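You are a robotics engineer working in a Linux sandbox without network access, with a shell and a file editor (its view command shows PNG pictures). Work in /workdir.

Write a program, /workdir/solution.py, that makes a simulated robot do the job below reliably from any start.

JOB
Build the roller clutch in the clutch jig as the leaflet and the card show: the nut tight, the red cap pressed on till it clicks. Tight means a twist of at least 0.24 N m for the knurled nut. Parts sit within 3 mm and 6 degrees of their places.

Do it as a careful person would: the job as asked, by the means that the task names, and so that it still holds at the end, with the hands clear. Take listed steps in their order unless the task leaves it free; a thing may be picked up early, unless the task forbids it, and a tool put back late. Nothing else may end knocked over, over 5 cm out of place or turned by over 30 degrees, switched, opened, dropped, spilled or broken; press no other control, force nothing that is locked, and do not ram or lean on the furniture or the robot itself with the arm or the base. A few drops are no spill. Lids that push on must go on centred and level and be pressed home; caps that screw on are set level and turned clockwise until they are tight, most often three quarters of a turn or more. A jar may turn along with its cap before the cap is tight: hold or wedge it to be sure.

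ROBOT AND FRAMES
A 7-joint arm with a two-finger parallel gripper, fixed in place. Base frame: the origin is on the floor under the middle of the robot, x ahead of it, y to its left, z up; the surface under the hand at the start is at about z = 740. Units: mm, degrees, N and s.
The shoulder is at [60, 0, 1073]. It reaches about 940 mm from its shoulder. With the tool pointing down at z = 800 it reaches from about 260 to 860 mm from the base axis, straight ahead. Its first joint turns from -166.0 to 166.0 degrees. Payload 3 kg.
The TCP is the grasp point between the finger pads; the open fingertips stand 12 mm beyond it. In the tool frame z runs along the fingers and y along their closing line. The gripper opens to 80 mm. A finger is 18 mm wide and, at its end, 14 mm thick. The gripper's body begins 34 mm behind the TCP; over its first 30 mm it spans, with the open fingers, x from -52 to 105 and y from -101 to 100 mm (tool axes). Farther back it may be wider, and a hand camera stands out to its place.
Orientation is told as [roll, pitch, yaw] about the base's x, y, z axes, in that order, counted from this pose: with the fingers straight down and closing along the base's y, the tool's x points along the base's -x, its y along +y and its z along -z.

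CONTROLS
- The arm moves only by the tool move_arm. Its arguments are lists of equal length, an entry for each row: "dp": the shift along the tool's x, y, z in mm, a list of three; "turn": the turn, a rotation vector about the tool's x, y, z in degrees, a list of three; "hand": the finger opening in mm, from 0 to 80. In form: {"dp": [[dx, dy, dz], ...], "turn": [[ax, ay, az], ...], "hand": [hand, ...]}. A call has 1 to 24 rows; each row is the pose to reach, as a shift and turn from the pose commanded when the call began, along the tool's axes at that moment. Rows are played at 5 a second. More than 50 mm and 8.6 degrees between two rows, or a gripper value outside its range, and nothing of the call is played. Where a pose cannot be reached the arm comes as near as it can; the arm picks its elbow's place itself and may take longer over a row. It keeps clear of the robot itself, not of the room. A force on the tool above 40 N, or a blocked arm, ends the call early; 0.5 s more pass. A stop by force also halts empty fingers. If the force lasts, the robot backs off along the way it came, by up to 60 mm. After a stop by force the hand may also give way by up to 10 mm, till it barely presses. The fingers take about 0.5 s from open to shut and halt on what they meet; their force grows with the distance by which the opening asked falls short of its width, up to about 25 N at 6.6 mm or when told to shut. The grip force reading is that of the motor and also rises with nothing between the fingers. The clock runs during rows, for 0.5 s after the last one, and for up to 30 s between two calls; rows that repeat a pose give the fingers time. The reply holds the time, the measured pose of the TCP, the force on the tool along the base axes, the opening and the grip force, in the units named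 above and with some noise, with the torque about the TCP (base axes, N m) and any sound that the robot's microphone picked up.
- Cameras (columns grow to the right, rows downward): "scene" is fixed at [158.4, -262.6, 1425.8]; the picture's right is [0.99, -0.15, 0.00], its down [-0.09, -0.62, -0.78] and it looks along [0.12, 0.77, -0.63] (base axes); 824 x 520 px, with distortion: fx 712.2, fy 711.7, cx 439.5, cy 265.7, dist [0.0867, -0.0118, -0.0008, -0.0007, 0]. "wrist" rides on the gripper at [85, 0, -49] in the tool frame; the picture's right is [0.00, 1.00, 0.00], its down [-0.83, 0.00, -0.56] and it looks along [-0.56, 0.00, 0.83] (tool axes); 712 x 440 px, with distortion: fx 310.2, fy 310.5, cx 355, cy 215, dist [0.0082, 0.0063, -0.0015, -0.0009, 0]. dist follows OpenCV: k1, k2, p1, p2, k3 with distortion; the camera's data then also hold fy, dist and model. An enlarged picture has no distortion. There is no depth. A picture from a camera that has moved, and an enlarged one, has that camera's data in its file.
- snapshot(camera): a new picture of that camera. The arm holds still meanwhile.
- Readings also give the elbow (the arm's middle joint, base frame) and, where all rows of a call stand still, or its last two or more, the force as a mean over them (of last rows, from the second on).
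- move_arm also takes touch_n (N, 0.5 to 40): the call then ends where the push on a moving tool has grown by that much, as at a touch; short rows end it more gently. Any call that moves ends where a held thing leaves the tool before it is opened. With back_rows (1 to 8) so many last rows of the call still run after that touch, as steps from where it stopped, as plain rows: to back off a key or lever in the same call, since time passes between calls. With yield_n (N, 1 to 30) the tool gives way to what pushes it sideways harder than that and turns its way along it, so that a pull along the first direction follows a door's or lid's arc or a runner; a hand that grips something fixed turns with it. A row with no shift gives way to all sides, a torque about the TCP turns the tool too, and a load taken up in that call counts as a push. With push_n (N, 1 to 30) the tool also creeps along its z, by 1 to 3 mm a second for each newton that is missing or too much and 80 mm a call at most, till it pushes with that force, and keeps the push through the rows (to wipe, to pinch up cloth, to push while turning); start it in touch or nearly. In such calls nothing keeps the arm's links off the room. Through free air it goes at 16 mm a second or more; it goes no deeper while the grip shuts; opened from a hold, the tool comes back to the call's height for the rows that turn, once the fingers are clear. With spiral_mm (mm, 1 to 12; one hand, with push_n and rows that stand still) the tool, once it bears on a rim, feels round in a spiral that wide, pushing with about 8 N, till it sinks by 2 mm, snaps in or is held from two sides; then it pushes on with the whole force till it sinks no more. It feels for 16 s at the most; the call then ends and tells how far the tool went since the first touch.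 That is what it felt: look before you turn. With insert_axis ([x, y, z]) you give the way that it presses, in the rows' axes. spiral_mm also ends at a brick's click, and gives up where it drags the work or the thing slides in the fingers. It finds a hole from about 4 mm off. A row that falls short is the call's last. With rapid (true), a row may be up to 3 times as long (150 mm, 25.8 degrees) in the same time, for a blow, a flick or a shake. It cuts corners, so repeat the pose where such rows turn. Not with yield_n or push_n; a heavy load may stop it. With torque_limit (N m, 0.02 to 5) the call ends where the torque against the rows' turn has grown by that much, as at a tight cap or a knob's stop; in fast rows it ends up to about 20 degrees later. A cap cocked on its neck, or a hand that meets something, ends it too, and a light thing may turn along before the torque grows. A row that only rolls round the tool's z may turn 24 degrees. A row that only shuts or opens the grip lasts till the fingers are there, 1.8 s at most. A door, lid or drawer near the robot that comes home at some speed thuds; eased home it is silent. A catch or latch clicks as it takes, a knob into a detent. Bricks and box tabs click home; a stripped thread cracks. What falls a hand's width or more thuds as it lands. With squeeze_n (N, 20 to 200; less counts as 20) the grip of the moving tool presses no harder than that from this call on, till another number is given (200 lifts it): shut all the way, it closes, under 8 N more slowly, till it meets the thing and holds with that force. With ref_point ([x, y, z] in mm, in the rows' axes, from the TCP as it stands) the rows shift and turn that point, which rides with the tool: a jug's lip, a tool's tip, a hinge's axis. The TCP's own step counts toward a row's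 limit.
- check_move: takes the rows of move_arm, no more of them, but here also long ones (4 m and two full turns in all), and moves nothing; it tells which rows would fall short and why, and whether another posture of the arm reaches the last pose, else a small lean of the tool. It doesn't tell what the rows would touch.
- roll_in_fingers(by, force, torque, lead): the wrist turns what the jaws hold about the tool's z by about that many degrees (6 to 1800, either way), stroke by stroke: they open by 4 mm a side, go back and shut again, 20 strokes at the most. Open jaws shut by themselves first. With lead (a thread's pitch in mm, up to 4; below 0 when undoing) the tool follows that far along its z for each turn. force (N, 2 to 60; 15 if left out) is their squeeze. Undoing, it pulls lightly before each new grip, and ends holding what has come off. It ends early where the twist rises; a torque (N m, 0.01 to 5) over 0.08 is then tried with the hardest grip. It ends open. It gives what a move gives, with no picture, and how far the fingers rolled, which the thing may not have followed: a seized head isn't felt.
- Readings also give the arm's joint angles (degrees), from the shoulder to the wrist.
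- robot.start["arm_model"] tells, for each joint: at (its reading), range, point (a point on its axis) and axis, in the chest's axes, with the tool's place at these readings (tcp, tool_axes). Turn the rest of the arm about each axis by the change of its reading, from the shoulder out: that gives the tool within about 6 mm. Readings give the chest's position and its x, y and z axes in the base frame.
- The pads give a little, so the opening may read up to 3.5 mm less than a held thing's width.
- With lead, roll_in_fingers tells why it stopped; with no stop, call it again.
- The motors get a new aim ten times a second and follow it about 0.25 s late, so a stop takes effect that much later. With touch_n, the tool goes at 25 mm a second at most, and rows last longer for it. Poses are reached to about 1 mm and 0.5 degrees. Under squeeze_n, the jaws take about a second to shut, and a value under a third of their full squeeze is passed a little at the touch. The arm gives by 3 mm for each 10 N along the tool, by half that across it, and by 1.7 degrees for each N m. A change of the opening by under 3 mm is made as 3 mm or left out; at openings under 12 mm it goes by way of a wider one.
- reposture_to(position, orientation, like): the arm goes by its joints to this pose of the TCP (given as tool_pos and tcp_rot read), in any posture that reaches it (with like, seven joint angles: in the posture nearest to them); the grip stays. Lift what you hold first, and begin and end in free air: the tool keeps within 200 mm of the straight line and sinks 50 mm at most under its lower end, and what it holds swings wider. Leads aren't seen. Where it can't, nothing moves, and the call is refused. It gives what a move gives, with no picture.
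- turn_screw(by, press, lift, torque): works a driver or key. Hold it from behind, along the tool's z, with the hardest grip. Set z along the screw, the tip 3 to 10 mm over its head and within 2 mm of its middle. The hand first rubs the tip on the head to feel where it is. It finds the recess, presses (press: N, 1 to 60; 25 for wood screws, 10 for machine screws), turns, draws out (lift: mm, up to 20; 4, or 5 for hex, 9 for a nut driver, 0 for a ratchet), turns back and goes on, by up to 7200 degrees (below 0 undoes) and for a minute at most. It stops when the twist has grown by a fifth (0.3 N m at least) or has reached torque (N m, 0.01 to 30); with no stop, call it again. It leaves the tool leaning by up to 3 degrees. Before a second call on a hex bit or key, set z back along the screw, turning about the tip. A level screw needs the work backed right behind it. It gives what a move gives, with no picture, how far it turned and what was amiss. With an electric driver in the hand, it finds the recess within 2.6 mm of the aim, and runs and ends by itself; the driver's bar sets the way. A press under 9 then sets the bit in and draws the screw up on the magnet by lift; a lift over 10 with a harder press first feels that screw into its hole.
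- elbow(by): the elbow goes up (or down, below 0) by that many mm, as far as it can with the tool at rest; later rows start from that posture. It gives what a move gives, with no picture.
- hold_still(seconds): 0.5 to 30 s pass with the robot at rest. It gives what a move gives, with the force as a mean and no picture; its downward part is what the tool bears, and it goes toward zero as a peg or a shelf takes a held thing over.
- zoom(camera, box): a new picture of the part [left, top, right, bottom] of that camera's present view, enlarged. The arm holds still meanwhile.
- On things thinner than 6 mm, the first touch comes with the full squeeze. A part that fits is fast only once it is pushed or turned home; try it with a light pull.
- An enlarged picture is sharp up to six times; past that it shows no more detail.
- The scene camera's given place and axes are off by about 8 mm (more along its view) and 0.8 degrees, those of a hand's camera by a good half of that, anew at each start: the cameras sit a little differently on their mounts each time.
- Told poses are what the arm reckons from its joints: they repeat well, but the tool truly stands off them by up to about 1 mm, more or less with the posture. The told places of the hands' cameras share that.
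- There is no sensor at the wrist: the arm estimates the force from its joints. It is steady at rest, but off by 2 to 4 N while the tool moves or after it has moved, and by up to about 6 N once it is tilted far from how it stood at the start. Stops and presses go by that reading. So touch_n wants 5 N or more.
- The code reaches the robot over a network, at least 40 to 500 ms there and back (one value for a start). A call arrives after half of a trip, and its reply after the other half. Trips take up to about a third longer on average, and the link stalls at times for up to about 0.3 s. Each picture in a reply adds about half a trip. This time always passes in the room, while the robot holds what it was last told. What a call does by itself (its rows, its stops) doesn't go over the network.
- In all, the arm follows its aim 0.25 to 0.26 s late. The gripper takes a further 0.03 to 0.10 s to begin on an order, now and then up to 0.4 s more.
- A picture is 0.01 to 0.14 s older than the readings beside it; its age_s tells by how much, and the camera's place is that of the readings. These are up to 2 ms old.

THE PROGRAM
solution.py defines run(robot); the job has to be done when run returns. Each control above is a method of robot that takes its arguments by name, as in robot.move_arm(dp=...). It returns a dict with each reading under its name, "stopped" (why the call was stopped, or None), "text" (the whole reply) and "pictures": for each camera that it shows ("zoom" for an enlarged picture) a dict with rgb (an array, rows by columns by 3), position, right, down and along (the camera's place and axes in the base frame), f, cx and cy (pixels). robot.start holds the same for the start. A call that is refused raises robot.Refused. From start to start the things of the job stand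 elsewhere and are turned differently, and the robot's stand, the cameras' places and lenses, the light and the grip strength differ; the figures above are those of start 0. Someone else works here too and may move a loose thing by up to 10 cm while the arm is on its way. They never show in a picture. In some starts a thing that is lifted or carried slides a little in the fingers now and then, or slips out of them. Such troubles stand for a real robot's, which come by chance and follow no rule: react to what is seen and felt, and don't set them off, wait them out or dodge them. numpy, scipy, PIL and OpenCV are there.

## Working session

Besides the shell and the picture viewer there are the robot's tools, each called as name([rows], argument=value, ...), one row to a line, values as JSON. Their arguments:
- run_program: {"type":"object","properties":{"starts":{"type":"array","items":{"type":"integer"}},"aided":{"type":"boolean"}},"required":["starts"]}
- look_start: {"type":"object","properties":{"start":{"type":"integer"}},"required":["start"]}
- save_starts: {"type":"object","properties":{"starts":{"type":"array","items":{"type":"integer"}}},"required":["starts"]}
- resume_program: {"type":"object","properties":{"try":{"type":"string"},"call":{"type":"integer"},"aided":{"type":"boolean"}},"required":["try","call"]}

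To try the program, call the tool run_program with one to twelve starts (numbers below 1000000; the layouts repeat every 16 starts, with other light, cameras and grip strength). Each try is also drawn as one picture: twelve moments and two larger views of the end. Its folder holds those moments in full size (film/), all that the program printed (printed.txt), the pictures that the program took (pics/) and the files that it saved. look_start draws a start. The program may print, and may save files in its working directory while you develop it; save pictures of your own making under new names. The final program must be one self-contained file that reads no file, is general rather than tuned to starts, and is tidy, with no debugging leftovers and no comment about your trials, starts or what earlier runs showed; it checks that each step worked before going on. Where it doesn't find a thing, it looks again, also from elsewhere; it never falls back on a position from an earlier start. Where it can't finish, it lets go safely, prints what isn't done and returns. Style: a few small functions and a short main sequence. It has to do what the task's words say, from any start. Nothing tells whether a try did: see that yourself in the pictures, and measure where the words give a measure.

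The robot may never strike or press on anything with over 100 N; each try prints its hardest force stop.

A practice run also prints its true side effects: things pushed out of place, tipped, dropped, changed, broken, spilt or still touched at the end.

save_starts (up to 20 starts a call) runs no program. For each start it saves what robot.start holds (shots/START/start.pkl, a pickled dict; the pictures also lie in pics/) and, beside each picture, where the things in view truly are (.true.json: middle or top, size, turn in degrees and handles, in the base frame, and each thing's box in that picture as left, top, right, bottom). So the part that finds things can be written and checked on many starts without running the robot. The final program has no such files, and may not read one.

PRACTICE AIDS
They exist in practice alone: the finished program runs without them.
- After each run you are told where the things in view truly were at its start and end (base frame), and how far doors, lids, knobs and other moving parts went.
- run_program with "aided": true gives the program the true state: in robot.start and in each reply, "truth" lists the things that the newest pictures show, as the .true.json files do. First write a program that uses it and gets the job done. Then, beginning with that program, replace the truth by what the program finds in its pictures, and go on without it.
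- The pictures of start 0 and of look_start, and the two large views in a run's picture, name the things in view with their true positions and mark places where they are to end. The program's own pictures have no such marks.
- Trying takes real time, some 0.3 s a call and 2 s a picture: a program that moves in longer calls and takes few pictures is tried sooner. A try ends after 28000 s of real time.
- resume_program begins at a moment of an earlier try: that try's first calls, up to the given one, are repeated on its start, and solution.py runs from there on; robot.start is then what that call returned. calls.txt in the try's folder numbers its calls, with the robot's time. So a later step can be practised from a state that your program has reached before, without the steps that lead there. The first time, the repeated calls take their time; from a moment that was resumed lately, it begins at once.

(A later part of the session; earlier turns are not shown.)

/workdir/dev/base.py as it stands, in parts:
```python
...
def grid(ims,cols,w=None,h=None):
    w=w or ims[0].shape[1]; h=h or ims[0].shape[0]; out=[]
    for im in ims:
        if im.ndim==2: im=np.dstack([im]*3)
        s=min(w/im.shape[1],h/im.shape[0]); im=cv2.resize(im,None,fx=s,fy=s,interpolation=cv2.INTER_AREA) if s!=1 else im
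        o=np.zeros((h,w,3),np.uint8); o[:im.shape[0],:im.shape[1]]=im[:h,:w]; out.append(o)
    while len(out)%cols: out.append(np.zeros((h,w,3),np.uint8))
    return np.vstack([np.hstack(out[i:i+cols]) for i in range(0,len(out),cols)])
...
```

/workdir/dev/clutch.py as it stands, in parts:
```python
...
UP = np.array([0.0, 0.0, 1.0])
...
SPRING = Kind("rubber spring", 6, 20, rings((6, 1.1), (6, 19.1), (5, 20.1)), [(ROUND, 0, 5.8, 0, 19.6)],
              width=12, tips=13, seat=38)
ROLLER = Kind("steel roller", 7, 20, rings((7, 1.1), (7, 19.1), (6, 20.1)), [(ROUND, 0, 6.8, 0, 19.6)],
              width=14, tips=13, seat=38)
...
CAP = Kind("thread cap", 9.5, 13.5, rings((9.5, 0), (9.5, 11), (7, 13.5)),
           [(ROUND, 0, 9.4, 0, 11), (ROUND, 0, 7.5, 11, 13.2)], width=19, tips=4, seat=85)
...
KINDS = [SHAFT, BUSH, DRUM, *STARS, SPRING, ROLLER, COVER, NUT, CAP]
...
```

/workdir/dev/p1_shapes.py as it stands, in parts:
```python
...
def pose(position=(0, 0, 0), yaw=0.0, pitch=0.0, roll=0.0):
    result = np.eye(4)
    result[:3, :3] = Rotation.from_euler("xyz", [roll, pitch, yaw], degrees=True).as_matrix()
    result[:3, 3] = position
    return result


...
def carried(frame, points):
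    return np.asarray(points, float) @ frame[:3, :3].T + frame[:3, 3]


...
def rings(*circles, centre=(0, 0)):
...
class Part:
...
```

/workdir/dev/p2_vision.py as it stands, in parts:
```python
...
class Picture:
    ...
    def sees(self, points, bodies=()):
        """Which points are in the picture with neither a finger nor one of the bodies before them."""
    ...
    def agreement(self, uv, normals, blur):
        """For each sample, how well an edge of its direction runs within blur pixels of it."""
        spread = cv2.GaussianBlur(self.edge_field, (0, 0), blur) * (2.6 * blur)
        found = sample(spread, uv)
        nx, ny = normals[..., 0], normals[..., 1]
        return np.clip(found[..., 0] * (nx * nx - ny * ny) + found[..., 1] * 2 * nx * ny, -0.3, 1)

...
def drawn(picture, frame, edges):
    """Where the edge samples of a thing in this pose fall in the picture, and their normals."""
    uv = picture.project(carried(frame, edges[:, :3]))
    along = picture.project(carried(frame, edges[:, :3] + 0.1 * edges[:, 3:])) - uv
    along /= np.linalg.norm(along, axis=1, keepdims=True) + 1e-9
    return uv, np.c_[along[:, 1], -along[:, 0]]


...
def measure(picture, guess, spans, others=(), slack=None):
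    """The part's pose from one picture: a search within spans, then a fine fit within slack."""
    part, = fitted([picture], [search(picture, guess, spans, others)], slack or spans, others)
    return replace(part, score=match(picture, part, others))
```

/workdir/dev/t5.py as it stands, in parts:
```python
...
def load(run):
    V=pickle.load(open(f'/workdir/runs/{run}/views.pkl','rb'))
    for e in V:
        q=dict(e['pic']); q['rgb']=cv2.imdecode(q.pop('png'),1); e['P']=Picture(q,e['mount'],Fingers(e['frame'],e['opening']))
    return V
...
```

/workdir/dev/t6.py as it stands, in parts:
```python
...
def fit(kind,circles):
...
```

```bash
cd /workdir/runs; grep -n -A45 "INSPECT True knurled" 022_start2/log.txt | grep -v "measure" | cut -c1-300 | head -60; tail -12 022_start2/log.txt | cut -c1-300
```

```text
721:INSPECT True knurled nut [3.600e-01 3.000e-02 8.218e+01] ypr [-90.22   0.    -0.  ] s0.68 | T [444.0, -337.0, 828.0] y159.0 t0 z[822.0, 833.0]
722-  #290 t354.5 move_a {'n': 19, 'd': [0.8, 0.0, 4.3], 'h': 47.0} -> [444.5, -337.6, 878.5] [0.0, 0.1, 48.6] F [-0.3, -0.9, 0.1] Tz -0.01 op 47.0 0.2 j3 -34.9  
723-  #291 zoom {'camera': 'wrist', 'box': [106, 21, 604, 329]} 
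724-REVIEW clutch jig [ 443.39 -337.5   741.34] ypr [44.83 -0.   -0.  ] s0.00
725-  #292 t357.7 move_a {'n': 11, 'd': [-0.1, 0.2, 40.7], 'h': 47.0} -> [443.4, -337.6, 837.9] [0.0, 0.1, 48.6] F [-1.6, -0.2, -2.0] Tz -0.05 op 47.0 0.1 j3 -30.6  
726-  #293 t377.2 roll_i {'by': 360, 'force': 15, 'torque': 0.3, 'lead': 1.75} -> [444.2, -337.4, 836.4] [0.1, -0.1, -131.3] F [-2.3, -2.3, -2.5] Tz -0.02 op 48.1 0.1 j3 -49.2  {'mean force': [-2.15, -1.68, -2.29], 'fingers rolled': 360.0, 'strokes': 3}
727-  #294 t381.8 move_a {'n': 20, 'd': [-0.2, -0.1, 0.0], 'h': 47.0} -> [444.0, -338.3, 836.5] [-0.1, 0.1, 11.2] F [-1.0, 0.3, -0.4] Tz -0.14 op 48.1 0.0 j3 -22.7  
728-  #295 t383.8 move_a {'n': 7, 'd': [0.1, -0.0, 0.6], 'h': 47.0} -> [444.5, -337.8, 835.5] [0.2, 0.0, 48.8] F [-0.4, -3.2, 1.4] Tz 0.06 op 48.1 0.0 j3 -17.5  
729-  #296 t403.4 roll_i {'by': 360, 'force': 15, 'torque': 0.3, 'lead': 1.75} -> [444.2, -337.4, 833.8] [0.2, 0.2, -131.4] F [-1.2, -1.1, 1.7] Tz -0.04 op 48.1 0.1 j3 -41.7  {'mean force': [-1.0, -0.89, 1.03], 'fingers rolled': 360.0, 'strokes': 3}
730-  #297 t407.9 move_a {'n': 20, 'd': [-0.2, -0.1, -0.2], 'h': 47.0} -> [444.2, -337.9, 834.5] [-0.1, 0.4, 11.5] F [-0.8, 1.0, -0.5] Tz -0.04 op 48.1 0.0 j3 -16.1  
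731-  #298 t409.9 move_a {'n': 7, 'd': [0.1, -0.0, 0.0], 'h': 47.0} -> [444.3, -337.4, 834.2] [0.1, 0.3, 48.6] F [1.0, -1.6, -1.7] Tz -0.09 op 48.1 0.0 j3 -9.3  {'mean force': [0.81, -1.66, -1.41]}
732-  #299 t429.7 roll_i {'by': 360, 'force': 15, 'torque': 0.3, 'lead': 1.75} -> [444.1, -337.5, 832.8] [-0.2, -0.1, -131.3] F [-1.6, 0.0, -1.0] Tz -0.03 op 47.7 0.1 j3 -37.7  {'mean force': [-1.6, -0.04, -1.07], 'fingers rolled': 360.0, 'strokes': 3}
733-  #300 t434.3 move_a {'n': 20, 'd': [-0.1, -0.1, 0.0], 'h': 47.0} -> [443.5, -337.3, 832.7] [-0.2, 0.1, 11.2] F [-0.9, 0.6, -2.6] Tz -0.12 op 47.7 0.1 j3 -11.9  
734-  #301 t436.3 move_a {'n': 7, 'd': [0.0, 0.0, 0.5], 'h': 47.0} -> [443.8, -336.8, 832.4] [-0.1, 0.4, 48.5] F [0.0, -1.0, -1.1] Tz -0.03 op 47.7 0.1 j3 -5.3  
735-  #302 t455.7 roll_i {'by': 360, 'force': 15, 'torque': 0.3, 'lead': 1.75} -> [444.2, -337.2, 831.2] [-0.3, 0.0, -131.5] F [-1.9, 0.9, -1.9] Tz 0.03 op 47.7 0.0 j3 -35.0  {'mean force': [-1.89, 0.85, -1.89], 'fingers rolled': 360.0, 'strokes': 3}
736-  #303 t460.3 move_a {'n': 20, 'd': [-0.4, -0.0, 0.0], 'h': 47.0} -> [444.3, -337.8, 831.2] [-0.5, 0.2, 11.3] F [-1.8, -1.2, -0.5] Tz 0.01 op 47.7 0.1 j3 -9.6  
737-  #304 t462.3 move_a {'n': 7, 'd': [0.1, -0.0, 0.7], 'h': 47.0} -> [443.9, -336.9, 829.9] [-0.3, 0.3, 48.8] F [-0.9, -0.2, 0.2] Tz -0.09 op 47.7 0.0 j3 -2.7  
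738-  #305 t482.1 roll_i {'by': 360, 'force': 15, 'torque': 0.3, 'lead': 1.75} -> [443.8, -337.7, 828.5] [-0.2, -0.4, -131.4] F [2.4, -0.5, 0.5] Tz 0.07 op 47.7 0.0 j3 -34.0  {'mean force': [2.39, -0.48, 0.52], 'fingers rolled': 360.0, 'strokes': 3}
739-  #306 t486.6 move_a {'n': 20, 'd': [0.2, -0.1, -0.3], 'h': 47.0} -> [443.6, -337.3, 828.5] [0.0, -0.2, 11.5] F [-0.3, -0.4, 0.0] Tz -0.04 op 47.7 0.1 j3 -7.6  
740-  #307 t488.6 move_a {'n': 7, 'd': [-0.0, 0.0, 0.0], 'h': 47.0} -> [443.5, -337.8, 828.4] [-0.2, -0.1, 48.9] F [-0.5, -1.1, -3.0] Tz 0.06 op 47.7 0.1 j3 -1.0  {'mean force': [-0.38, -0.97, -2.92]}
741-  #308 t508.2 roll_i {'by': 360, 'force': 15, 'torque': 0.3, 'lead': 1.75} -> [444.0, -337.3, 827.4] [0.2, 0.0, -131.2] F [-1.7, 1.9, -2.0] Tz -0.07 op 47.7 0.1 j3 -32.4  {'mean force': [-1.54, 1.94, -1.98], 'fingers rolled': 360.0, 'strokes': 3}
742-  #309 t512.8 move_a {'n': 20, 'd': [-0.2, 0.0, 0.0], 'h': 47.0} -> [444.0, -337.7, 827.3] [0.0, 0.2, 11.4] F [-1.6, -0.3, -2.0] Tz -0.03 op 47.7 0.0 j3 -6.9  
743-  #310 t514.8 move_a {'n': 7, 'd': [0.0, -0.0, 0.4], 'h': 47.0} -> [443.6, -337.6, 826.4] [0.1, 0.1, 48.7] F [-2.4, 0.2, -0.8] Tz -0.08 op 47.7 0.3 j3 -0.3  
744-  #311 t526.9 roll_i {'by': 360, 'force': 15, 'torque': 0.3, 'lead': 1.75} -> [444.0, -337.4, 826.5] [-0.1, 0.1, 38.6] F [-2.8, 1.3, -0.2] Tz -0.01 op 47.7 0.0 j3 -2.0 the twist at the wrist rose to the torque asked for {'mean force': [-2.75, 1.27, -0.22], 'fingers rolled': 1.0, 'strokes': 2}
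745-  #312 t529.6 move_a {'n': 11, 'd': [0.2, -0.0, -0.0], 'h': 47.0} -> [444.0, -337.3, 826.5] [0.0, 0.2, 49.0] F [-1.4, 0.6, 0.4] Tz 0.04 op 47.7 0.1 j3 -0.2  {'mean force': [-1.36, 0.59, 0.4]}
746-  #313 t530.8 move_a {'n': 2, 'd': [0.0, 0.0, 0.0], 'h': 0.0} -> [443.9, -337.3, 826.5] [0.0, 0.2, 49.0] F [-1.6, 0.9, 0.4] Tz 0.03 op 31.1 27.7 j3 -0.2  {'mean force': [-1.58, 0.73, 0.42]}
747-  #314 t537.4 move_a {'n': 20, 'd': [0.0, 0.0, 0.0], 'h': 0.0, 'torque_limit': 0.36} -> [443.7, -337.5, 826.5] [-0.1, 0.0, 9.3] F [-3.4, -0.7, -2.5] Tz 0.15 op 30.7 27.8 j3 -7.1  
748-  #315 t538.6 move_a {'n': 2, 'd': [0.0, 0.0, 0.0], 'h': 47.0} -> [443.7, -337.5, 826.5] [-0.1, 0.0, 8.8] F [-3.2, -0.2, -2.6] Tz -0.06 op 46.6 0.1 j3 -7.2  {'mean force': [-3.26, -0.31, -2.58]}
749-  #316 t541.4 move_a {'n': 11, 'd': [0.2, -0.2, -0.0], 'h': 47.0} -> [443.5, -337.9, 826.4] [0.1, -0.1, 48.7] F [-1.1, 0.0, 0.3] Tz -0.07 op 46.6 0.1 j3 0.1  {'mean force': [-1.2, -0.11, 0.16]}
750-  #317 t542.6 move_a {'n': 2, 'd': [0.0, 0.0, -0.0], 'h': 0.0} -> [443.5, -337.8, 826.3] [0.1, -0.1, 48.7] F [-1.2, 0.1, 0.4] Tz -0.09 op 31.1 28.0 j3 0.1  {'mean force': [-1.15, 0.09, 0.32]}
752-  #319 t545.9 move_a {'n': 2, 'd': [0.0, -0.0, 0.0], 'h': 47.0} -> [443.6, -337.7, 826.4] [-0.1, -0.2, 37.2] F [-0.2, -0.6, -0.5] Tz -0.04 op 47.4 0.0 j3 -1.8  {'mean force': [-0.17, -0.66, -0.53]}
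753-  #320 t548.7 move_a {'n': 11, 'd': [-0.3, 0.0, -0.1], 'h': 47.0} -> [443.8, -337.4, 826.3] [0.0, -0.2, 48.9] F [-0.5, -3.5, -1.4] Tz 0.01 op 47.4 0.1 j3 0.2  {'mean force': [-0.49, -3.46, -1.32]}
754-  #321 t549.9 move_a {'n': 2, 'd': [0.0, 0.0, 0.0], 'h': 0.0} -> [443.8, -337.4, 826.4] [-0.1, -0.2, 48.9] F [-0.4, -3.5, -1.3] Tz 0.0 op 31.1 28.0 j3 0.2  {'mean force': [-0.4, -3.52, -1.35]}
756-  #323 t553.8 move_a {'n': 2, 'd': [0.0, -0.0, 0.0], 'h': 47.0} -> [444.0, -337.3, 826.4] [-0.1, -0.2, 36.2] F [-1.3, -1.5, -1.5] Tz -0.09 op 46.6 0.1 j3 -2.0  {'mean force': [-1.27, -1.48, -1.51]}
757-  #324 t554.8 move_a {'n': 2, 'd': [-0.1, -0.0, -51.6], 'h': 47.0} -> [443.8, -337.4, 878.2] [-0.2, -0.2, 48.8] F [-0.8, -0.1, 0.6] Tz -0.13 op 46.6 0.0 j3 -0.2  
758-  #325 check_move {'n': 9, 'd': [-172.5, 180.5, 121.4], 'h': 47.0} every row is in reach
759-EASIEST [422.24 -88.73 756.63] twist -1 lean 0 room [ 50.   229.22 256.08] strain 0.0 cost 0.0
760-  #326 t558.2 move_a {'n': 12, 'd': [-172.6, 180.4, 46.4], 'h': 80.0} -> [423.1, -87.9, 831.4] [0.3, 0.0, -15.1] F [-0.9, 1.2, -1.0] Tz 0.05 op 79.5 0.0 j3 9.8  
761-  #327 zoom {'camera': 'wrist', 'box': [284, 161, 418, 244]} 
763-SIGHT True thread cap [423.18 -87.37 740.63] ypr [ 0. -0.  0.] s0.91 | T [423.0, -87.0, 747.0] y-63.0 t0 z[740.0, 753.0]
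764-  #328 t559.6 move_a {'n': 3, 'd': [-0.4, 1.3, 57.0], 'h': 31.0} -> [424.0, -87.0, 775.3] [0.0, -0.2, -15.1] F [-0.3, -1.6, -1.6] Tz -0.09 op 30.7 0.0 j3 4.0  
765-  #329 zoom {'camera': 'wrist', 'box': [282, 248, 428, 338]} 
      measure rubber spring [ 457.09 -312.56  778.73] ypr [-90.54  -0.     0.  ] s0.00
      measure rubber spring [ 469.89 -351.51  778.46] ypr [-45.32  -0.     0.  ] s0.00
      measure cam star [ 444.26 -337.72  779.97] ypr [-45.4  -0.    0. ] s0.00
      measure clutch drum [ 444.12 -338.15  773.95] ypr [-30.33  -0.     0.  ] s0.82
      measure bronze bush [ 444.15 -337.81  771.05] ypr [-45.31  -0.     0.  ] s0.00
      measure clutch shaft [ 443.89 -337.54  751.05] ypr [-45.51  -0.     0.  ] s0.00
INSPECT True thread cap [ 0.36 -0.57 84.4 ] ypr [-90.15   0.    -0.  ] s0.78 | T [444.0, -337.0, 832.0] y-95.0 t0 z[825.0, 839.0]
  #342 t580.1 move_a {'n': 19, 'd': [0.7, 0.4, 5.0], 'h': 0.0} -> [444.1, -337.8, 877.8] [0.1, 0.1, 48.5] F [-2.6, -0.1, 0.1] Tz -0.07 op 0.0 19.9 j3 8.7  
  #343 t581.1 move_a {'n': 2, 'd': [-0.0, 0.0, 23.5], 'h': 0.0} -> [443.8, -337.7, 855.3] [0.1, 0.1, 48.4] F [-1.5, 0.3, 0.0] Tz -0.07 op 0.0 19.8 j3 8.2  
  #344 t583.6 move_a {'n': 11, 'd': [-0.0, 0.0, 15.1], 'h': 0.0, 'touch_n': 15} -> [444.3, -338.0, 850.0] [0.1, 0.1, 48.4] F [-1.8, 0.7, 0.6] Tz -0.05 op 0.0 19.3 j3 8.0 stopped in row 9: the force on the tool changed by as much as was asked; the commanded pose now lies on the row's line, as far alo
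  #345 t584.8 move_a {'n': 3, 'd': [-0.0, 0.0, -103.0], 'h': 0.0} -> [443.5, -337.1, 952.3] [0.0, 0.1, 48.4] F [-1.5, -0.9, -0.5] Tz -0.09 op 0.0 20.1 j3 8.8  
WALL 995 {'move_arm': 453, 'snapshot': 12, 'zoom': 161, 'check_move': 28, 'roll_in_fingers': 279}
```

```bash
cd /workdir/dev; cat t6.py | head -60; ls ../runs/021_start8 | head; grep -h "TAKE clutch drum" -B1 ../runs/02*/log.txt | grep -o "op [0-9.]* [0-9.]*"
```

```text
from t5 import *
np.set_printoptions(linewidth=250,suppress=True,precision=2)
VS=[load('021_start8'),load('021_start5')]
def fit(kind,circles):
    p0=np.array(circles,float); n=p0.size; k=KINDS.index(kind); data=[]
    def edges(p):
        out=[]
        for (r,z),(r0,_) in zip(p.reshape(-1,2),p0):
            e=rings((r0,z)); e[:,:2]*=r/r0; out.append(e)
        return np.vstack(out)
    for V in VS:
        E=[e for e in V if e['kind']==k]
        S=[measure(e['P'],Part(kind,e['part']),(2,2,0,0,0,0)) for e in E]
        if len(E)<7 or min(s.score for s in S)<.4: continue
        f=pose(np.mean([s.frame[:3,3] for s in S],0)+UP*0.45)
        data.append((E,f,[e['P'].sees(carried(f,edges(p0)[:,:3]),[Part(kind,f)]) for e in E]))
    def scene(x):
        ed=edges(p0.ravel()+x[:n]); out=[]
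        for i,(E,f,vis) in enumerate(data):
            g=nudged(f,np.r_[x[n+2*i:n+2+2*i],0,0,0,0]); out+=[(e['P'],g,ed[v]) for e,v in zip(E,vis)]
        return out
    x=refine(scene,np.r_[[.4]*n,[1,1]*len(data)],(5,4,4,3,3,3,2,2))
    p=(p0.ravel()+x[:n]).reshape(-1,2); k2=replace(kind,edges=edges(p)); print(kind.name,[tuple(np.round(q,2).tolist()) for q in p])
    for E,f,_ in data:
        S=[measure(e['P'],Part(k2,f),(2,2,0,0,0,0)) for e in E]; c=np.mean([s.frame[:3,3] for s in S],0)
        d=np.array([(s.frame[:3,3]-c)@e['frame'][:3,:2] for s,e in zip(S,E)]); print('    away',-d[:,0],'%.2f'%-d[:,0].mean(),'sc %.2f'%np.mean([s.score for s in S]))
fit(BUSH,[(22,2.1),(21.3,2.8),(16.5,2.8),(16.5,8),(15.8,8.7),(14.2,8.7),(13.5,8)])
fit(DRUM,[(43,.6),(43,28.7),(42,29.7),(37,29.7),(36,28.7)])
fit(SPRING,[(6,.8),(6,19),(5,20)])
fit(ROLLER,[(7,.8),(7,19),(6,20)])
fit(COVER,[(35.5,.3),(35.3,2.7),(18,2.8),(18,12),(17.2,12.8),(7.2,12.8),(6.45,12)])
fit(NUT,[(15.4,0),(15.35,10.7),(6.45,10.7),(6.4,0)])
calls.txt
film
film.png
log.txt
pics
printed.txt
solution.py
views.pkl
op 7.8 22.6
op 7.8 28.0
op 7.8 38.4
op 7.5 28.6
op 7.8 23.3
op 7.8 28.0
op 7.5 27.7
op 7.8 44.2
```

```bash
cd /workdir/dev; cat > t7.py <<'E'
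from t5 import *
np.set_printoptions(linewidth=250,suppress=True,precision=2)
VS=[load('021_start8'),load('021_start5')]
ims=[]
for kind in (SPRING,ROLLER,CAP):
  k=KINDS.index(kind)
  for V in VS:
    E=[e for e in V if e['kind']==k]
    S=[measure(e['P'],Part(kind,e['part']),(2,2,0,0,0,0)) for e in E]
    print(kind.name,len(E),[round(s.score,2) for s in S])
    if len(E)<7: continue
    f=pose(np.mean([s.frame[:3,3] for s in S],0)+UP*0.45)
    zs=np.arange(-1,21,.25); prof=[]
    for z in zs:
        v=[]
        for e in E:
            ed=rings((kind.radius,z)); ed=ed[e['P'].sees(carried(f,ed[:,:3]),[Part(kind,f)])]
            if len(ed)>5:
                uv,n=drawn(e['P'],f,ed); v.append(e['P'].agreement(uv[None],n,1.0).mean())
        prof.append(np.mean(v))
    prof=np.array(prof); print([(z,round(p,2)) for i,(z,p) in enumerate(zip(zs,prof)) if p>.12 and p==prof[max(0,i-2):i+3].max()])
    ims.append(E[0]['P'].rgb[...,::-1])
cv2.imwrite('/workdir/pics/a.png',base.grid([cv2.resize(i,(450,278)) for i in ims],2))
E
python3 t7.py; cat t5.py | head -20
```

```text
rubber spring 8 [0.88, 0.9, 0.87, 0.9, 0.94, 0.92, 0.85, 0.94]
[(np.float64(-1.0), np.float64(0.16)), (np.float64(1.0), np.float64(0.56)), (np.float64(3.75), np.float64(0.32)), (np.float64(5.5), np.float64(0.2)), (np.float64(7.0), np.float64(0.53)), (np.float64(9.0), np.float64(0.33)), (np.float64(10.5), np.float64(0.32)), (np.float64(11.75), np.float64(0.3)), (np.float64(15.0), np.float64(0.51)), (np.float64(16.25), np.float64(0.3)), (np.float64(19.0), np.float64(0.57))]
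rubber spring 8 [0.92, 0.91, 0.9, 0.9, 0.9, 0.92, 0.89, 0.92]
[(np.float64(1.25), np.float64(0.31)), (np.float64(3.0), np.float64(0.19)), (np.float64(4.5), np.float64(0.17)), (np.float64(7.5), np.float64(0.32)), (np.float64(9.25), np.float64(0.24)), (np.float64(10.25), np.float64(0.2)), (np.float64(11.75), np.float64(0.19)), (np.float64(15.25), np.float64(0.26)), (np.float64(19.0), np.float64(0.3))]
steel roller 8 [0.91, 0.89, 0.9, 0.9, 0.78, 0.9, 0.91, 0.89]
[(np.float64(0.5), np.float64(0.5)), (np.float64(19.25), np.float64(0.4))]
steel roller 8 [0.92, 0.87, 0.9, 0.89, 0.89, 0.87, 0.9, 0.87]
[(np.float64(1.25), np.float64(0.4)), (np.float64(19.0), np.float64(0.38))]
thread cap 8 [0.92, 0.0, 0.0, 0.0, 0.0, 0.0, 0.0, 0.0]
[]
thread cap 8 [0.89, -0.0, 0.0, 0.03, 0.0, 0.03, 0.06, 0.1]
[]
import sys,pickle
from clutch import *
def load(run):
    V=pickle.load(open(f'/workdir/runs/{run}/views.pkl','rb'))
    for e in V:
        q=dict(e['pic']); q['rgb']=cv2.imdecode(q.pop('png'),1); e['P']=Picture(q,e['mount'],Fingers(e['frame'],e['opening']))
    return V
def bias(V,kinds=KINDS):
    for k in sorted({e['kind'] for e in V}):
        E=[e for e in V if e['kind']==k]; kind=kinds[k]
        S=[measure(e['P'],Part(kind,e['part']),(2,2,0,0,0,3*kind.square)) for e in E]
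        ok=[i for i,s in enumerate(S) if s.score>.4]
        if len(ok)<3: print(kind.name,'few'); continue
        E=[E[i] for i in ok]; S=[S[i] for i in ok]
        j,=fitted([e['P'] for e in E],[S[0]],(2,2,2,0,0,2*kind.square))
        d=np.array([(s.frame[:3,3]-j.frame[:3,3])@e['frame'][:3,:2] for s,e in zip(S,E)])
        print(f"{kind.name:14s} dz {j.frame[2,3]-E[0]['part'][2,3]:5.2f} away",np.round(-d[:,0],2),'side',np.round(d[:,1],2),'yaw',np.round([yaw_of(s.frame)-yaw_of(j.frame) for s in S],1) if kind.square else '','sc %.2f'%np.mean([s.score for s in S]))
if __name__=='__main__':
    np.set_printoptions(linewidth=250,suppress=True)
    for r in ('021_start8','021_start5'): bias(load(r)); print()Traceback (most recent call last):
  File "/workdir/dev/t7.py", line 23, in <module>
    cv2.imwrite('/workdir/pics/a.png',base.grid([cv2.resize(i,(450,278)) for i in ims],2))
                                      ^^^^
NameError: name 'base' is not defined. Did you mean: 'False'?
```

View /workdir/pics/a.png

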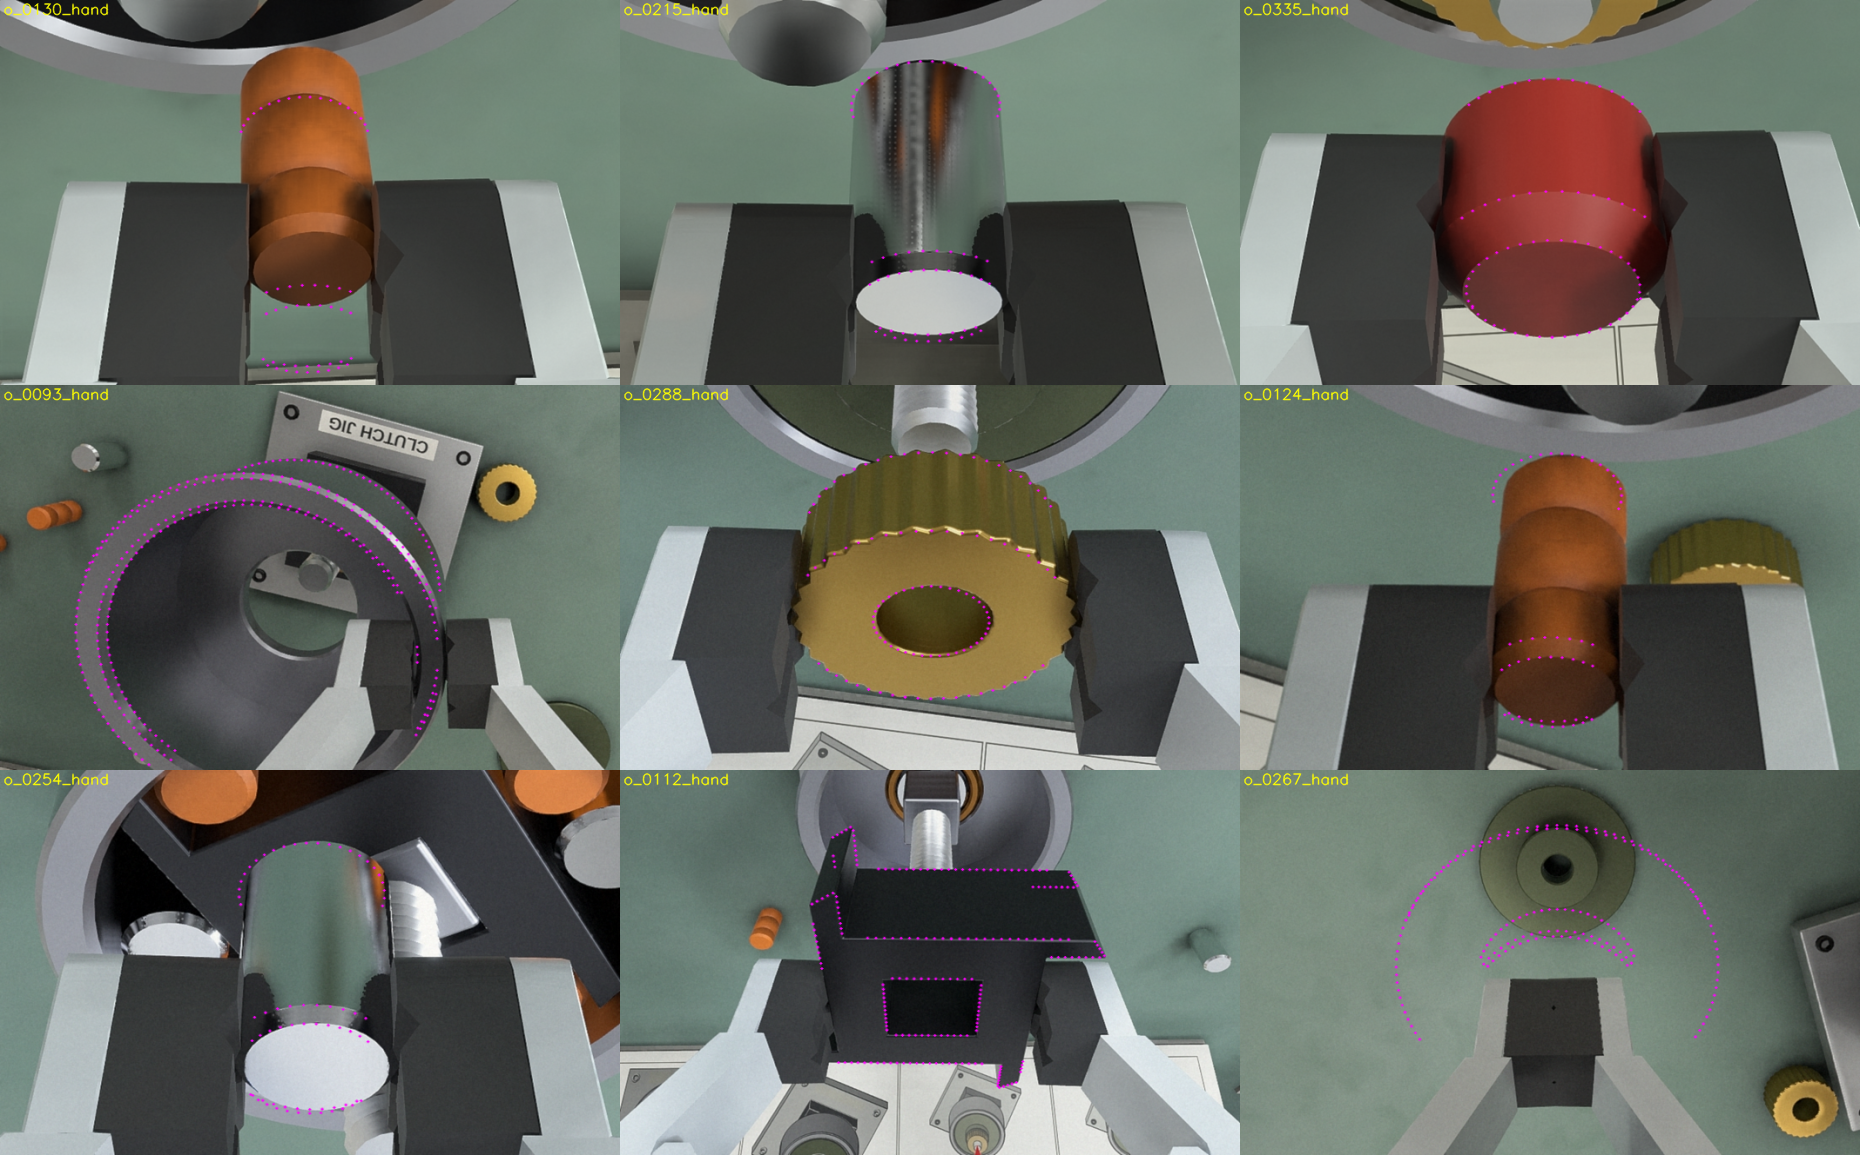

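```bash
cd /workdir/dev; sed -i '/^fit(/d' t6.py; cat > t7.py <<'E'
from t6 import *
fit(SPRING,[(6,1.1),(5.6,7.4),(5.6,15.3),(6,19.1),(5,20.1)])
E
python3 t7.py; ls ../runs/022_start2 | tail -5; ls ../runs/022_start2/pics | head -5; ls ../runs/022_start2/pics | wc -l; cat ../runs/022_start2/pics/*130*json; grep -h INHAND ../runs/02[02]*/log.txt | cut -c1-90 | sort | awk '{print}' | head -120
```

```text
rubber spring [(6.0, 1.15), (5.76, 7.51), (5.68, 14.8), (5.98, 19.1), (4.97, 20.16)]
    away [ 0.21 -0.1  -0.08  0.06 -0.2   0.1  -0.05 -0.23] -0.03 sc 0.86
    away [ 0.09 -0.12  0.09 -0.13  0.32 -0.19  0.05 -0.16] -0.01 sc 0.86
o_0341_built.png
o_map.png
pics
printed.txt
solution.py
000_scene.json
000_scene.png
000_wrist.json
000_wrist.png
002_wrist.json
228
INHAND bronze bush [ 0.21 -0.3  -0.35] ypr [ 0.   -0.2   0.13] s0.82 | T [443.0, -337.0, 8
INHAND bronze bush [ 0.24  0.33 -0.25] ypr [-0.   -0.04 -0.15] s0.75 | T [267.0, 585.0, 84
INHAND bronze bush [ 0.26  1.07 -0.71] ypr [0.   0.09 0.12] s0.70 | T [526.0, 227.0, 744.0
INHAND bronze bush [ 0.32  1.22 -0.06] ypr [-0.   -0.19  0.  ] s0.68 | T [268.0, 585.0, 85
INHAND bronze bush [ 0.41  0.8  -0.69] ypr [0.   0.02 0.01] s0.69 | T [314.0, 341.0, 744.0
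INHAND bronze bush [ 0.44  0.84 -0.41] ypr [ 0.   -0.2  -0.17] s0.63 | T [397.0, 636.0, 74
INHAND bronze bush [ 0.45  0.49 -0.78] ypr [-0.   -0.04  0.09] s0.68 | T [553.0, 125.0, 84
INHAND bronze bush [ 0.49  0.27 -0.04] ypr [-0.   -0.11 -0.02] s0.75 | T [444.0, 550.0, 84
INHAND bronze bush [ 0.63 -0.66 -0.56] ypr [-0.    0.06 -0.09] s0.75 | T [578.0, -311.0, 7
INHAND bronze bush [ 0.76 -0.83 -1.15] ypr [ 0.   -0.08 -0.09] s0.74 | T [444.0, -337.0, 8
INHAND bronze bush [ 0.8   0.9  -0.46] ypr [-0.   -0.05  0.17] s0.69 | T [408.0, 514.0, 84
INHAND bronze bush [-0.14  0.15 -0.05] ypr [-0.  -0.3 -0.1] s0.76 | T [552.0, 125.0, 849.0
INHAND cam star [ 0.07 -0.06  0.06] ypr [-0.   -0.13  0.08] s0.75 | T [444.0, -337.0, 854.
INHAND cam star [ 0.12 -0.02 -0.18] ypr [ 0.   -0.07 -0.19] s0.63 | T [266.0, 585.0, 855.0
INHAND cam star [ 0.19 -0.4   0.  ] ypr [-0.04 -0.12  0.05] s0.69 | T [161.0, 530.0, 750.0
INHAND cam star [ 0.21 -0.71 -0.16] ypr [-0.   -0.14  0.08] s0.70 | T [408.0, 514.0, 855.0
INHAND cam star [ 0.44  0.46 -0.26] ypr [-0.01 -0.05 -0.14] s0.67 | T [370.0, 395.0, 750.0
INHAND cam star [ 0.62  0.66 -0.36] ypr [-0.06 -0.09 -0.01] s0.68 | T [553.0, 125.0, 854.0
INHAND cam star [ 0.67  0.09 -0.45] ypr [-0.   -0.34 -0.19] s0.50 | T [443.0, 550.0, 855.0
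INHAND cam star [ 0.68  0.39 -0.57] ypr [-0.   -0.21 -0.  ] s0.69 | T [552.0, 126.0, 855.0
INHAND cam star [-0.21  0.41  0.14] ypr [-0.06  0.09 -0.26] s0.76 | T [443.0, -337.0, 855.
INHAND cam star [-0.4   0.33  0.24] ypr [-0.07  0.09 -0.32] s0.74 | T [327.0, -238.0, 750.
INHAND cam star [-0.4  -0.21 -0.62] ypr [-0.33 -0.54 -0.17] s0.61 | T [267.0, 585.0, 854.0
INHAND cam star [-0.46  0.12 -0.48] ypr [-0.17 -0.13  0.43] s0.62 | T [176.0, 714.0, 750.0
INHAND clutch cover [ 0.29 -0.24  0.16] ypr [ 0.   -0.3  -0.07] s0.52 | T [409.0, 515.0, 8
INHAND clutch cover [ 1.08  0.34 -0.8 ] ypr [-0.   -0.96 -0.26] s0.56 | T [552.0, 126.0, 8
INHAND clutch cover [-0.03 -0.29  0.26] ypr [ 0.   -0.26 -0.08] s0.51 | T [547.0, 309.0, 7
INHAND clutch cover [-1.73  0.02  0.5 ] ypr [-0.    7.26 -0.02] s0.04 | T [422.0, 738.0, 7
INHAND clutch cover [0.15 0.42 0.27] ypr [-0.   -0.19 -0.16] s0.63 | T [267.0, 584.0, 852.
INHAND clutch cover [0.41 0.06 0.52] ypr [-0.    0.03 -0.13] s0.72 | T [444.0, -337.0, 853
INHAND clutch drum [ 0.06  0.29 -0.07] ypr [-0.   -0.06  0.05] s0.75 | T [519.0, -174.0, 7
INHAND clutch drum [ 0.27 -0.11 -0.8 ] ypr [ 0.   -0.02 -0.69] s0.71 | T [267.0, 585.0, 85
INHAND clutch drum [ 0.5   0.18 -0.2 ] ypr [ 0.   -0.19 -0.04] s0.61 | T [-32.0, 764.0, 75
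INHAND clutch drum [ 0.91  0.17 -0.66] ypr [-0.    0.08  0.47] s0.75 | T [444.0, -337.0, 8
INHAND clutch drum [ 1.    0.15 -1.55] ypr [-0.    0.01 -0.2 ] s0.57 | T [551.0, 126.0, 85
INHAND clutch drum [ 2.15  0.05 -3.43] ypr [0.   0.55 0.06] s0.52 | T [444.0, 551.0, 859.0
INHAND clutch drum [-0.19  0.32 -0.57] ypr [-0.   -0.08  0.62] s0.73 | T [443.0, -337.0, 8
INHAND clutch drum [-0.45  0.96 -1.25] ypr [ 0.   -0.52 -0.09] s0.55 | T [268.0, 585.0, 85
INHAND clutch drum [-0.49 -0.18 -0.11] ypr [0.   0.04 0.16] s0.61 | T [120.0, 685.0, 755.0
INHAND clutch drum [-0.75  0.21  0.  ] ypr [0.   0.51 0.05] s0.62 | T [408.0, 514.0, 860.0
INHAND clutch drum [-0.91  1.18 -0.54] ypr [0.   0.31 0.05] s0.65 | T [552.0, 126.0, 860.0
INHAND clutch drum [-1.02  1.18 -0.13] ypr [ 0.   -0.01 -0.11] s0.64 | T [523.0, 419.0, 75
INHAND clutch shaft [ 0.08 -0.14 -0.62] ypr [-0.   -0.09  0.21] s0.71 | T [443.0, -338.0, 
INHAND clutch shaft [ 0.5  -0.08 -0.34] ypr [-0.   -0.51  0.04] s0.62 | T [443.0, 550.0, 8
INHAND clutch shaft [-0.05  0.35  1.03] ypr [0.07 0.16 0.66] s0.66 | T [442.0, -337.0, 819
INHAND clutch shaft [-0.06  0.42  0.89] ypr [ 0.05 -0.25  0.4 ] s0.56 | T [266.0, 584.0, 8
INHAND clutch shaft [-0.11 -0.14  0.65] ypr [-0.12  0.02  0.11] s0.60 | T [372.0, 602.0, 7
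INHAND clutch shaft [-0.34 -0.27  0.97] ypr [ 0.09 -0.06 -0.35] s0.65 | T [550.0, 125.0, 8
INHAND clutch shaft [-0.48  0.29  0.55] ypr [ 0.05  0.14 -0.37] s0.62 | T [696.0, -43.0, 7
INHAND clutch shaft [-0.57  0.32  0.92] ypr [-0.12  1.02  0.57] s0.65 | T [643.0, -72.0, 7
INHAND clutch shaft [0.1  0.05 0.77] ypr [ 0.   -0.01  0.02] s0.57 | T [237.0, 447.0, 781.
INHAND clutch shaft [0.13 0.02 0.36] ypr [0.02 0.05 0.4 ] s0.64 | T [408.0, 513.0, 818.0] 
INHAND clutch shaft [0.13 0.1  0.18] ypr [ 0.   -0.51 -0.15] s0.68 | T [551.0, 125.0, 819.
INHAND clutch shaft [0.22 0.14 0.59] ypr [-0.   -1.33 -0.2 ] s0.62 | T [267.0, 585.0, 818.
INHAND knurled nut [ 0.01 -0.24  0.07] ypr [-0.   -0.34  0.13] s0.72 | T [443.0, -337.0, 8
INHAND knurled nut [ 0.33 -0.16  0.05] ypr [-0.    0.24  0.09] s0.65 | T [266.0, 585.0, 85
INHAND knurled nut [ 0.44  0.02 -0.86] ypr [0.   0.02 0.25] s0.75 | T [675.0, 421.0, 746.0
INHAND knurled nut [ 0.72  0.06 -0.93] ypr [-0.   -0.    0.14] s0.70 | T [408.0, 515.0, 84
INHAND knurled nut [ 1.82  0.1  -0.76] ypr [-0.   -0.44 -0.03] s0.59 | T [552.0, 126.0, 85
INHAND rubber spring [ 0.05 -0.09  0.  ] ypr [-0.    0.59 -0.01] s0.53 | T [543.0, 153.0, 
INHAND rubber spring [ 0.09 -0.16 -0.12] ypr [-0.    0.44  0.09] s0.64 | T [457.0, -312.0,
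INHAND rubber spring [ 0.1  -0.21  0.3 ] ypr [-0.   -0.11  0.09] s0.56 | T [431.0, -364.0,
INHAND rubber spring [ 0.12  0.12 -0.21] ypr [-0.    0.52 -0.09] s0.60 | T [431.0, 524.0, 
INHAND rubber spring [ 0.17  0.3  -0.58] ypr [-0.    0.01 -0.57] s0.67 | T [291.0, 487.0, 
INHAND rubber spring [ 0.18 -0.68  0.68] ypr [ 0.   -0.51 -0.44] s0.67 | T [421.0, 539.0, 
INHAND rubber spring [ 0.33  0.14 -0.76] ypr [ 0.    0.91 -0.06] s0.62 | T [469.0, 539.0, 
INHAND rubber spring [ 0.44  0.06 -0.59] ypr [-0.    1.21  0.03] s0.54 | T [455.0, 577.0, 
INHAND rubber spring [ 0.57  0.12 -0.48] ypr [ 0.    0.24 -0.11] s0.74 | T [562.0, 98.0, 8
INHAND rubber spring [ 0.59  0.36 -0.48] ypr [ 0.   -0.07 -0.35] s0.70 | T [372.0, 377.0, 
INHAND rubber spring [ 0.64  0.06 -0.72] ypr [ 0.    0.44 -0.05] s0.65 | T [417.0, 562.0, 
INHAND rubber spring [ 0.83  0.05 -0.25] ypr [ 0.    0.19 -0.04] s0.61 | T [241.0, 598.0, 
INHAND rubber spring [ 0.83  0.45 -0.76] ypr [ 0.   -0.96 -0.17] s0.72 | T [309.0, 446.0, 
INHAND rubber spring [ 1.04  1.29 -1.23] ypr [ 0.   -0.9  -0.23] s0.71 | T [434.0, 501.0, 
INHAND rubber spring [ 1.18  0.16 -0.44] ypr [ 0.  -0.2 -0.1] s0.70 | T [383.0, 526.0, 826
INHAND rubber spring [ 1.66 -0.01  1.84] ypr [0.   1.23 0.  ] s0.57 | T [469.0, -351.0, 82
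INHAND rubber spring [-0.04 -0.47  1.  ] ypr [ 0.   -0.06 -0.26] s0.55 | T [397.0, 487.0, 
INHAND rubber spring [-0.05 -0.64  0.59] ypr [ 0.   -0.03 -0.1 ] s0.62 | T [453.0, 416.0, 
INHAND rubber spring [-0.1   0.08  0.14] ypr [-0.    0.2  -0.02] s0.63 | T [253.0, 559.0, 
INHAND rubber spring [-0.15  0.13 -0.16] ypr [ 0.   -0.13 -0.1 ] s0.62 | T [579.0, 135.0, 
INHAND rubber spring [-0.32  0.14  0.62] ypr [ 0.    2.13 -0.08] s0.54 | T [526.0, 117.0, 
INHAND rubber spring [-0.4  -0.14 -0.18] ypr [-0.    0.36  0.11] s0.68 | T [418.0, -324.0,
INHAND rubber spring [-0.51  0.18  0.37] ypr [ 0.   -0.17 -0.08] s0.47 | T [279.0, 611.0, 
INHAND rubber spring [-1.04 -0.07  0.08] ypr [ 0.    0.38 -0.03] s0.52 | T [292.0, 572.0, 
INHAND steel roller [ 0.18 -0.24  0.17] ypr [ 0.   -0.31 -0.02] s0.81 | T [513.0, 635.0, 7
INHAND steel roller [ 0.19 -0.17 -0.19] ypr [-0.    0.4   0.06] s0.70 | T [460.0, 528.0, 8
INHAND steel roller [ 0.26 -0.13  0.22] ypr [0.   0.07 0.48] s0.80 | T [624.0, 450.0, 750.
INHAND steel roller [ 0.28 -0.03  0.26] ypr [-0.    0.33  0.09] s0.61 | T [426.0, 573.0, 8
INHAND steel roller [ 0.34 -0.31  0.25] ypr [0.   0.14 0.39] s0.76 | T [385.0, 497.0, 827.
INHAND steel roller [ 0.35  0.16 -0.29] ypr [ 0.    0.24 -0.19] s0.73 | T [581.0, 121.0, 8
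INHAND steel roller [ 0.58 -0.05  0.04] ypr [-0.    0.09 -0.02] s0.69 | T [420.0, 534.0, 8
INHAND steel roller [-0.06  0.19 -0.4 ] ypr [-0.   -0.02  0.18] s0.75 | T [505.0, 156.0, 7
INHAND steel roller [-0.29  0.62  0.08] ypr [0.   0.11 0.32] s0.72 | T [392.0, 537.0, 826.
INHAND steel roller [-0.32  0.21  0.04] ypr [-0.   -0.11  0.09] s0.83 | T [425.0, 491.0, 8
INHAND steel roller [-0.39 -0.18 -0.48] ypr [-0.    0.35  0.12] s0.68 | T [460.0, -362.0, 
INHAND steel roller [-0.47  0.11 -0.07] ypr [0.   0.25 0.  ] s0.77 | T [420.0, -354.0, 827
INHAND steel roller [-0.51  0.01  0.01] ypr [-0.    0.05 -0.06] s0.67 | T [251.0, 609.0, 8
INHAND steel roller [-0.73  0.26  0.4 ] ypr [-0.   -0.33 -0.22] s0.70 | T [283.0, 562.0, 8
INHAND steel roller [-0.74  0.1   0.03] ypr [0.   0.15 0.04] s0.74 | T [524.0, 130.0, 828.
INHAND steel roller [-0.81  0.11 -0.29] ypr [ 0.    0.48 -0.05] s0.55 | T [557.0, 155.0, 8
INHAND steel roller [-1.79  0.06  1.4 ] ypr [ 0.   -1.9   0.12] s0.74 | T [467.0, -321.0, 
INHAND steel roller [0.09 0.02 0.1 ] ypr [0.   0.2  0.04] s0.75 | T [427.0, -314.0, 827.0]
INHAND steel roller [0.16 0.12 0.08] ypr [ 0.   -0.08 -0.1 ] s0.66 | T [243.0, 569.0, 827.
INHAND steel roller [0.16 0.19 0.31] ypr [ 0.    0.41 -0.11] s0.59 | T [289.0, 601.0, 828.
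INHAND steel roller [0.24 0.11 0.17] ypr [ 0.   -0.03 -0.1 ] s0.73 | T [466.0, 567.0, 828.
INHAND steel roller [0.24 0.13 0.28] ypr [-0.   -0.77 -0.05] s0.49 | T [547.0, 99.0, 828.0
INHAND steel roller [0.42 0.3  0.38] ypr [ 0.   -0.28 -0.22] s0.77 | T [352.0, 452.0, 750.
INHAND steel roller [0.77 0.61 0.3 ] ypr [ 0.   -0.45 -0.07] s0.80 | T [431.0, 531.0, 827.
INHAND thread cap [ 1.92 -0.22  1.28] ypr [-0.   -0.72  0.14] s0.80 | T [443.0, -337.0, 85
INHAND thread cap [-0.38  1.39  0.83] ypr [-0.   -0.32  0.67] s0.76 | T [495.0, 452.0, 748
INHAND thread cap [0.05 1.5  1.2 ] ypr [0.   0.23 0.78] s0.76 | T [408.0, 515.0, 853.0] y8
INHAND thread cap [1.28 0.12 0.63] ypr [-0.   -0.34 -0.05] s0.51 | T [266.0, 585.0, 854.0]
INHAND thread cap [1.71 0.21 0.94] ypr [ 0.   -0.86 -0.09] s0.75 | T [551.0, 126.0, 854.0]cat: '../runs/022_start2/pics/*130*json': No such file or directory
```

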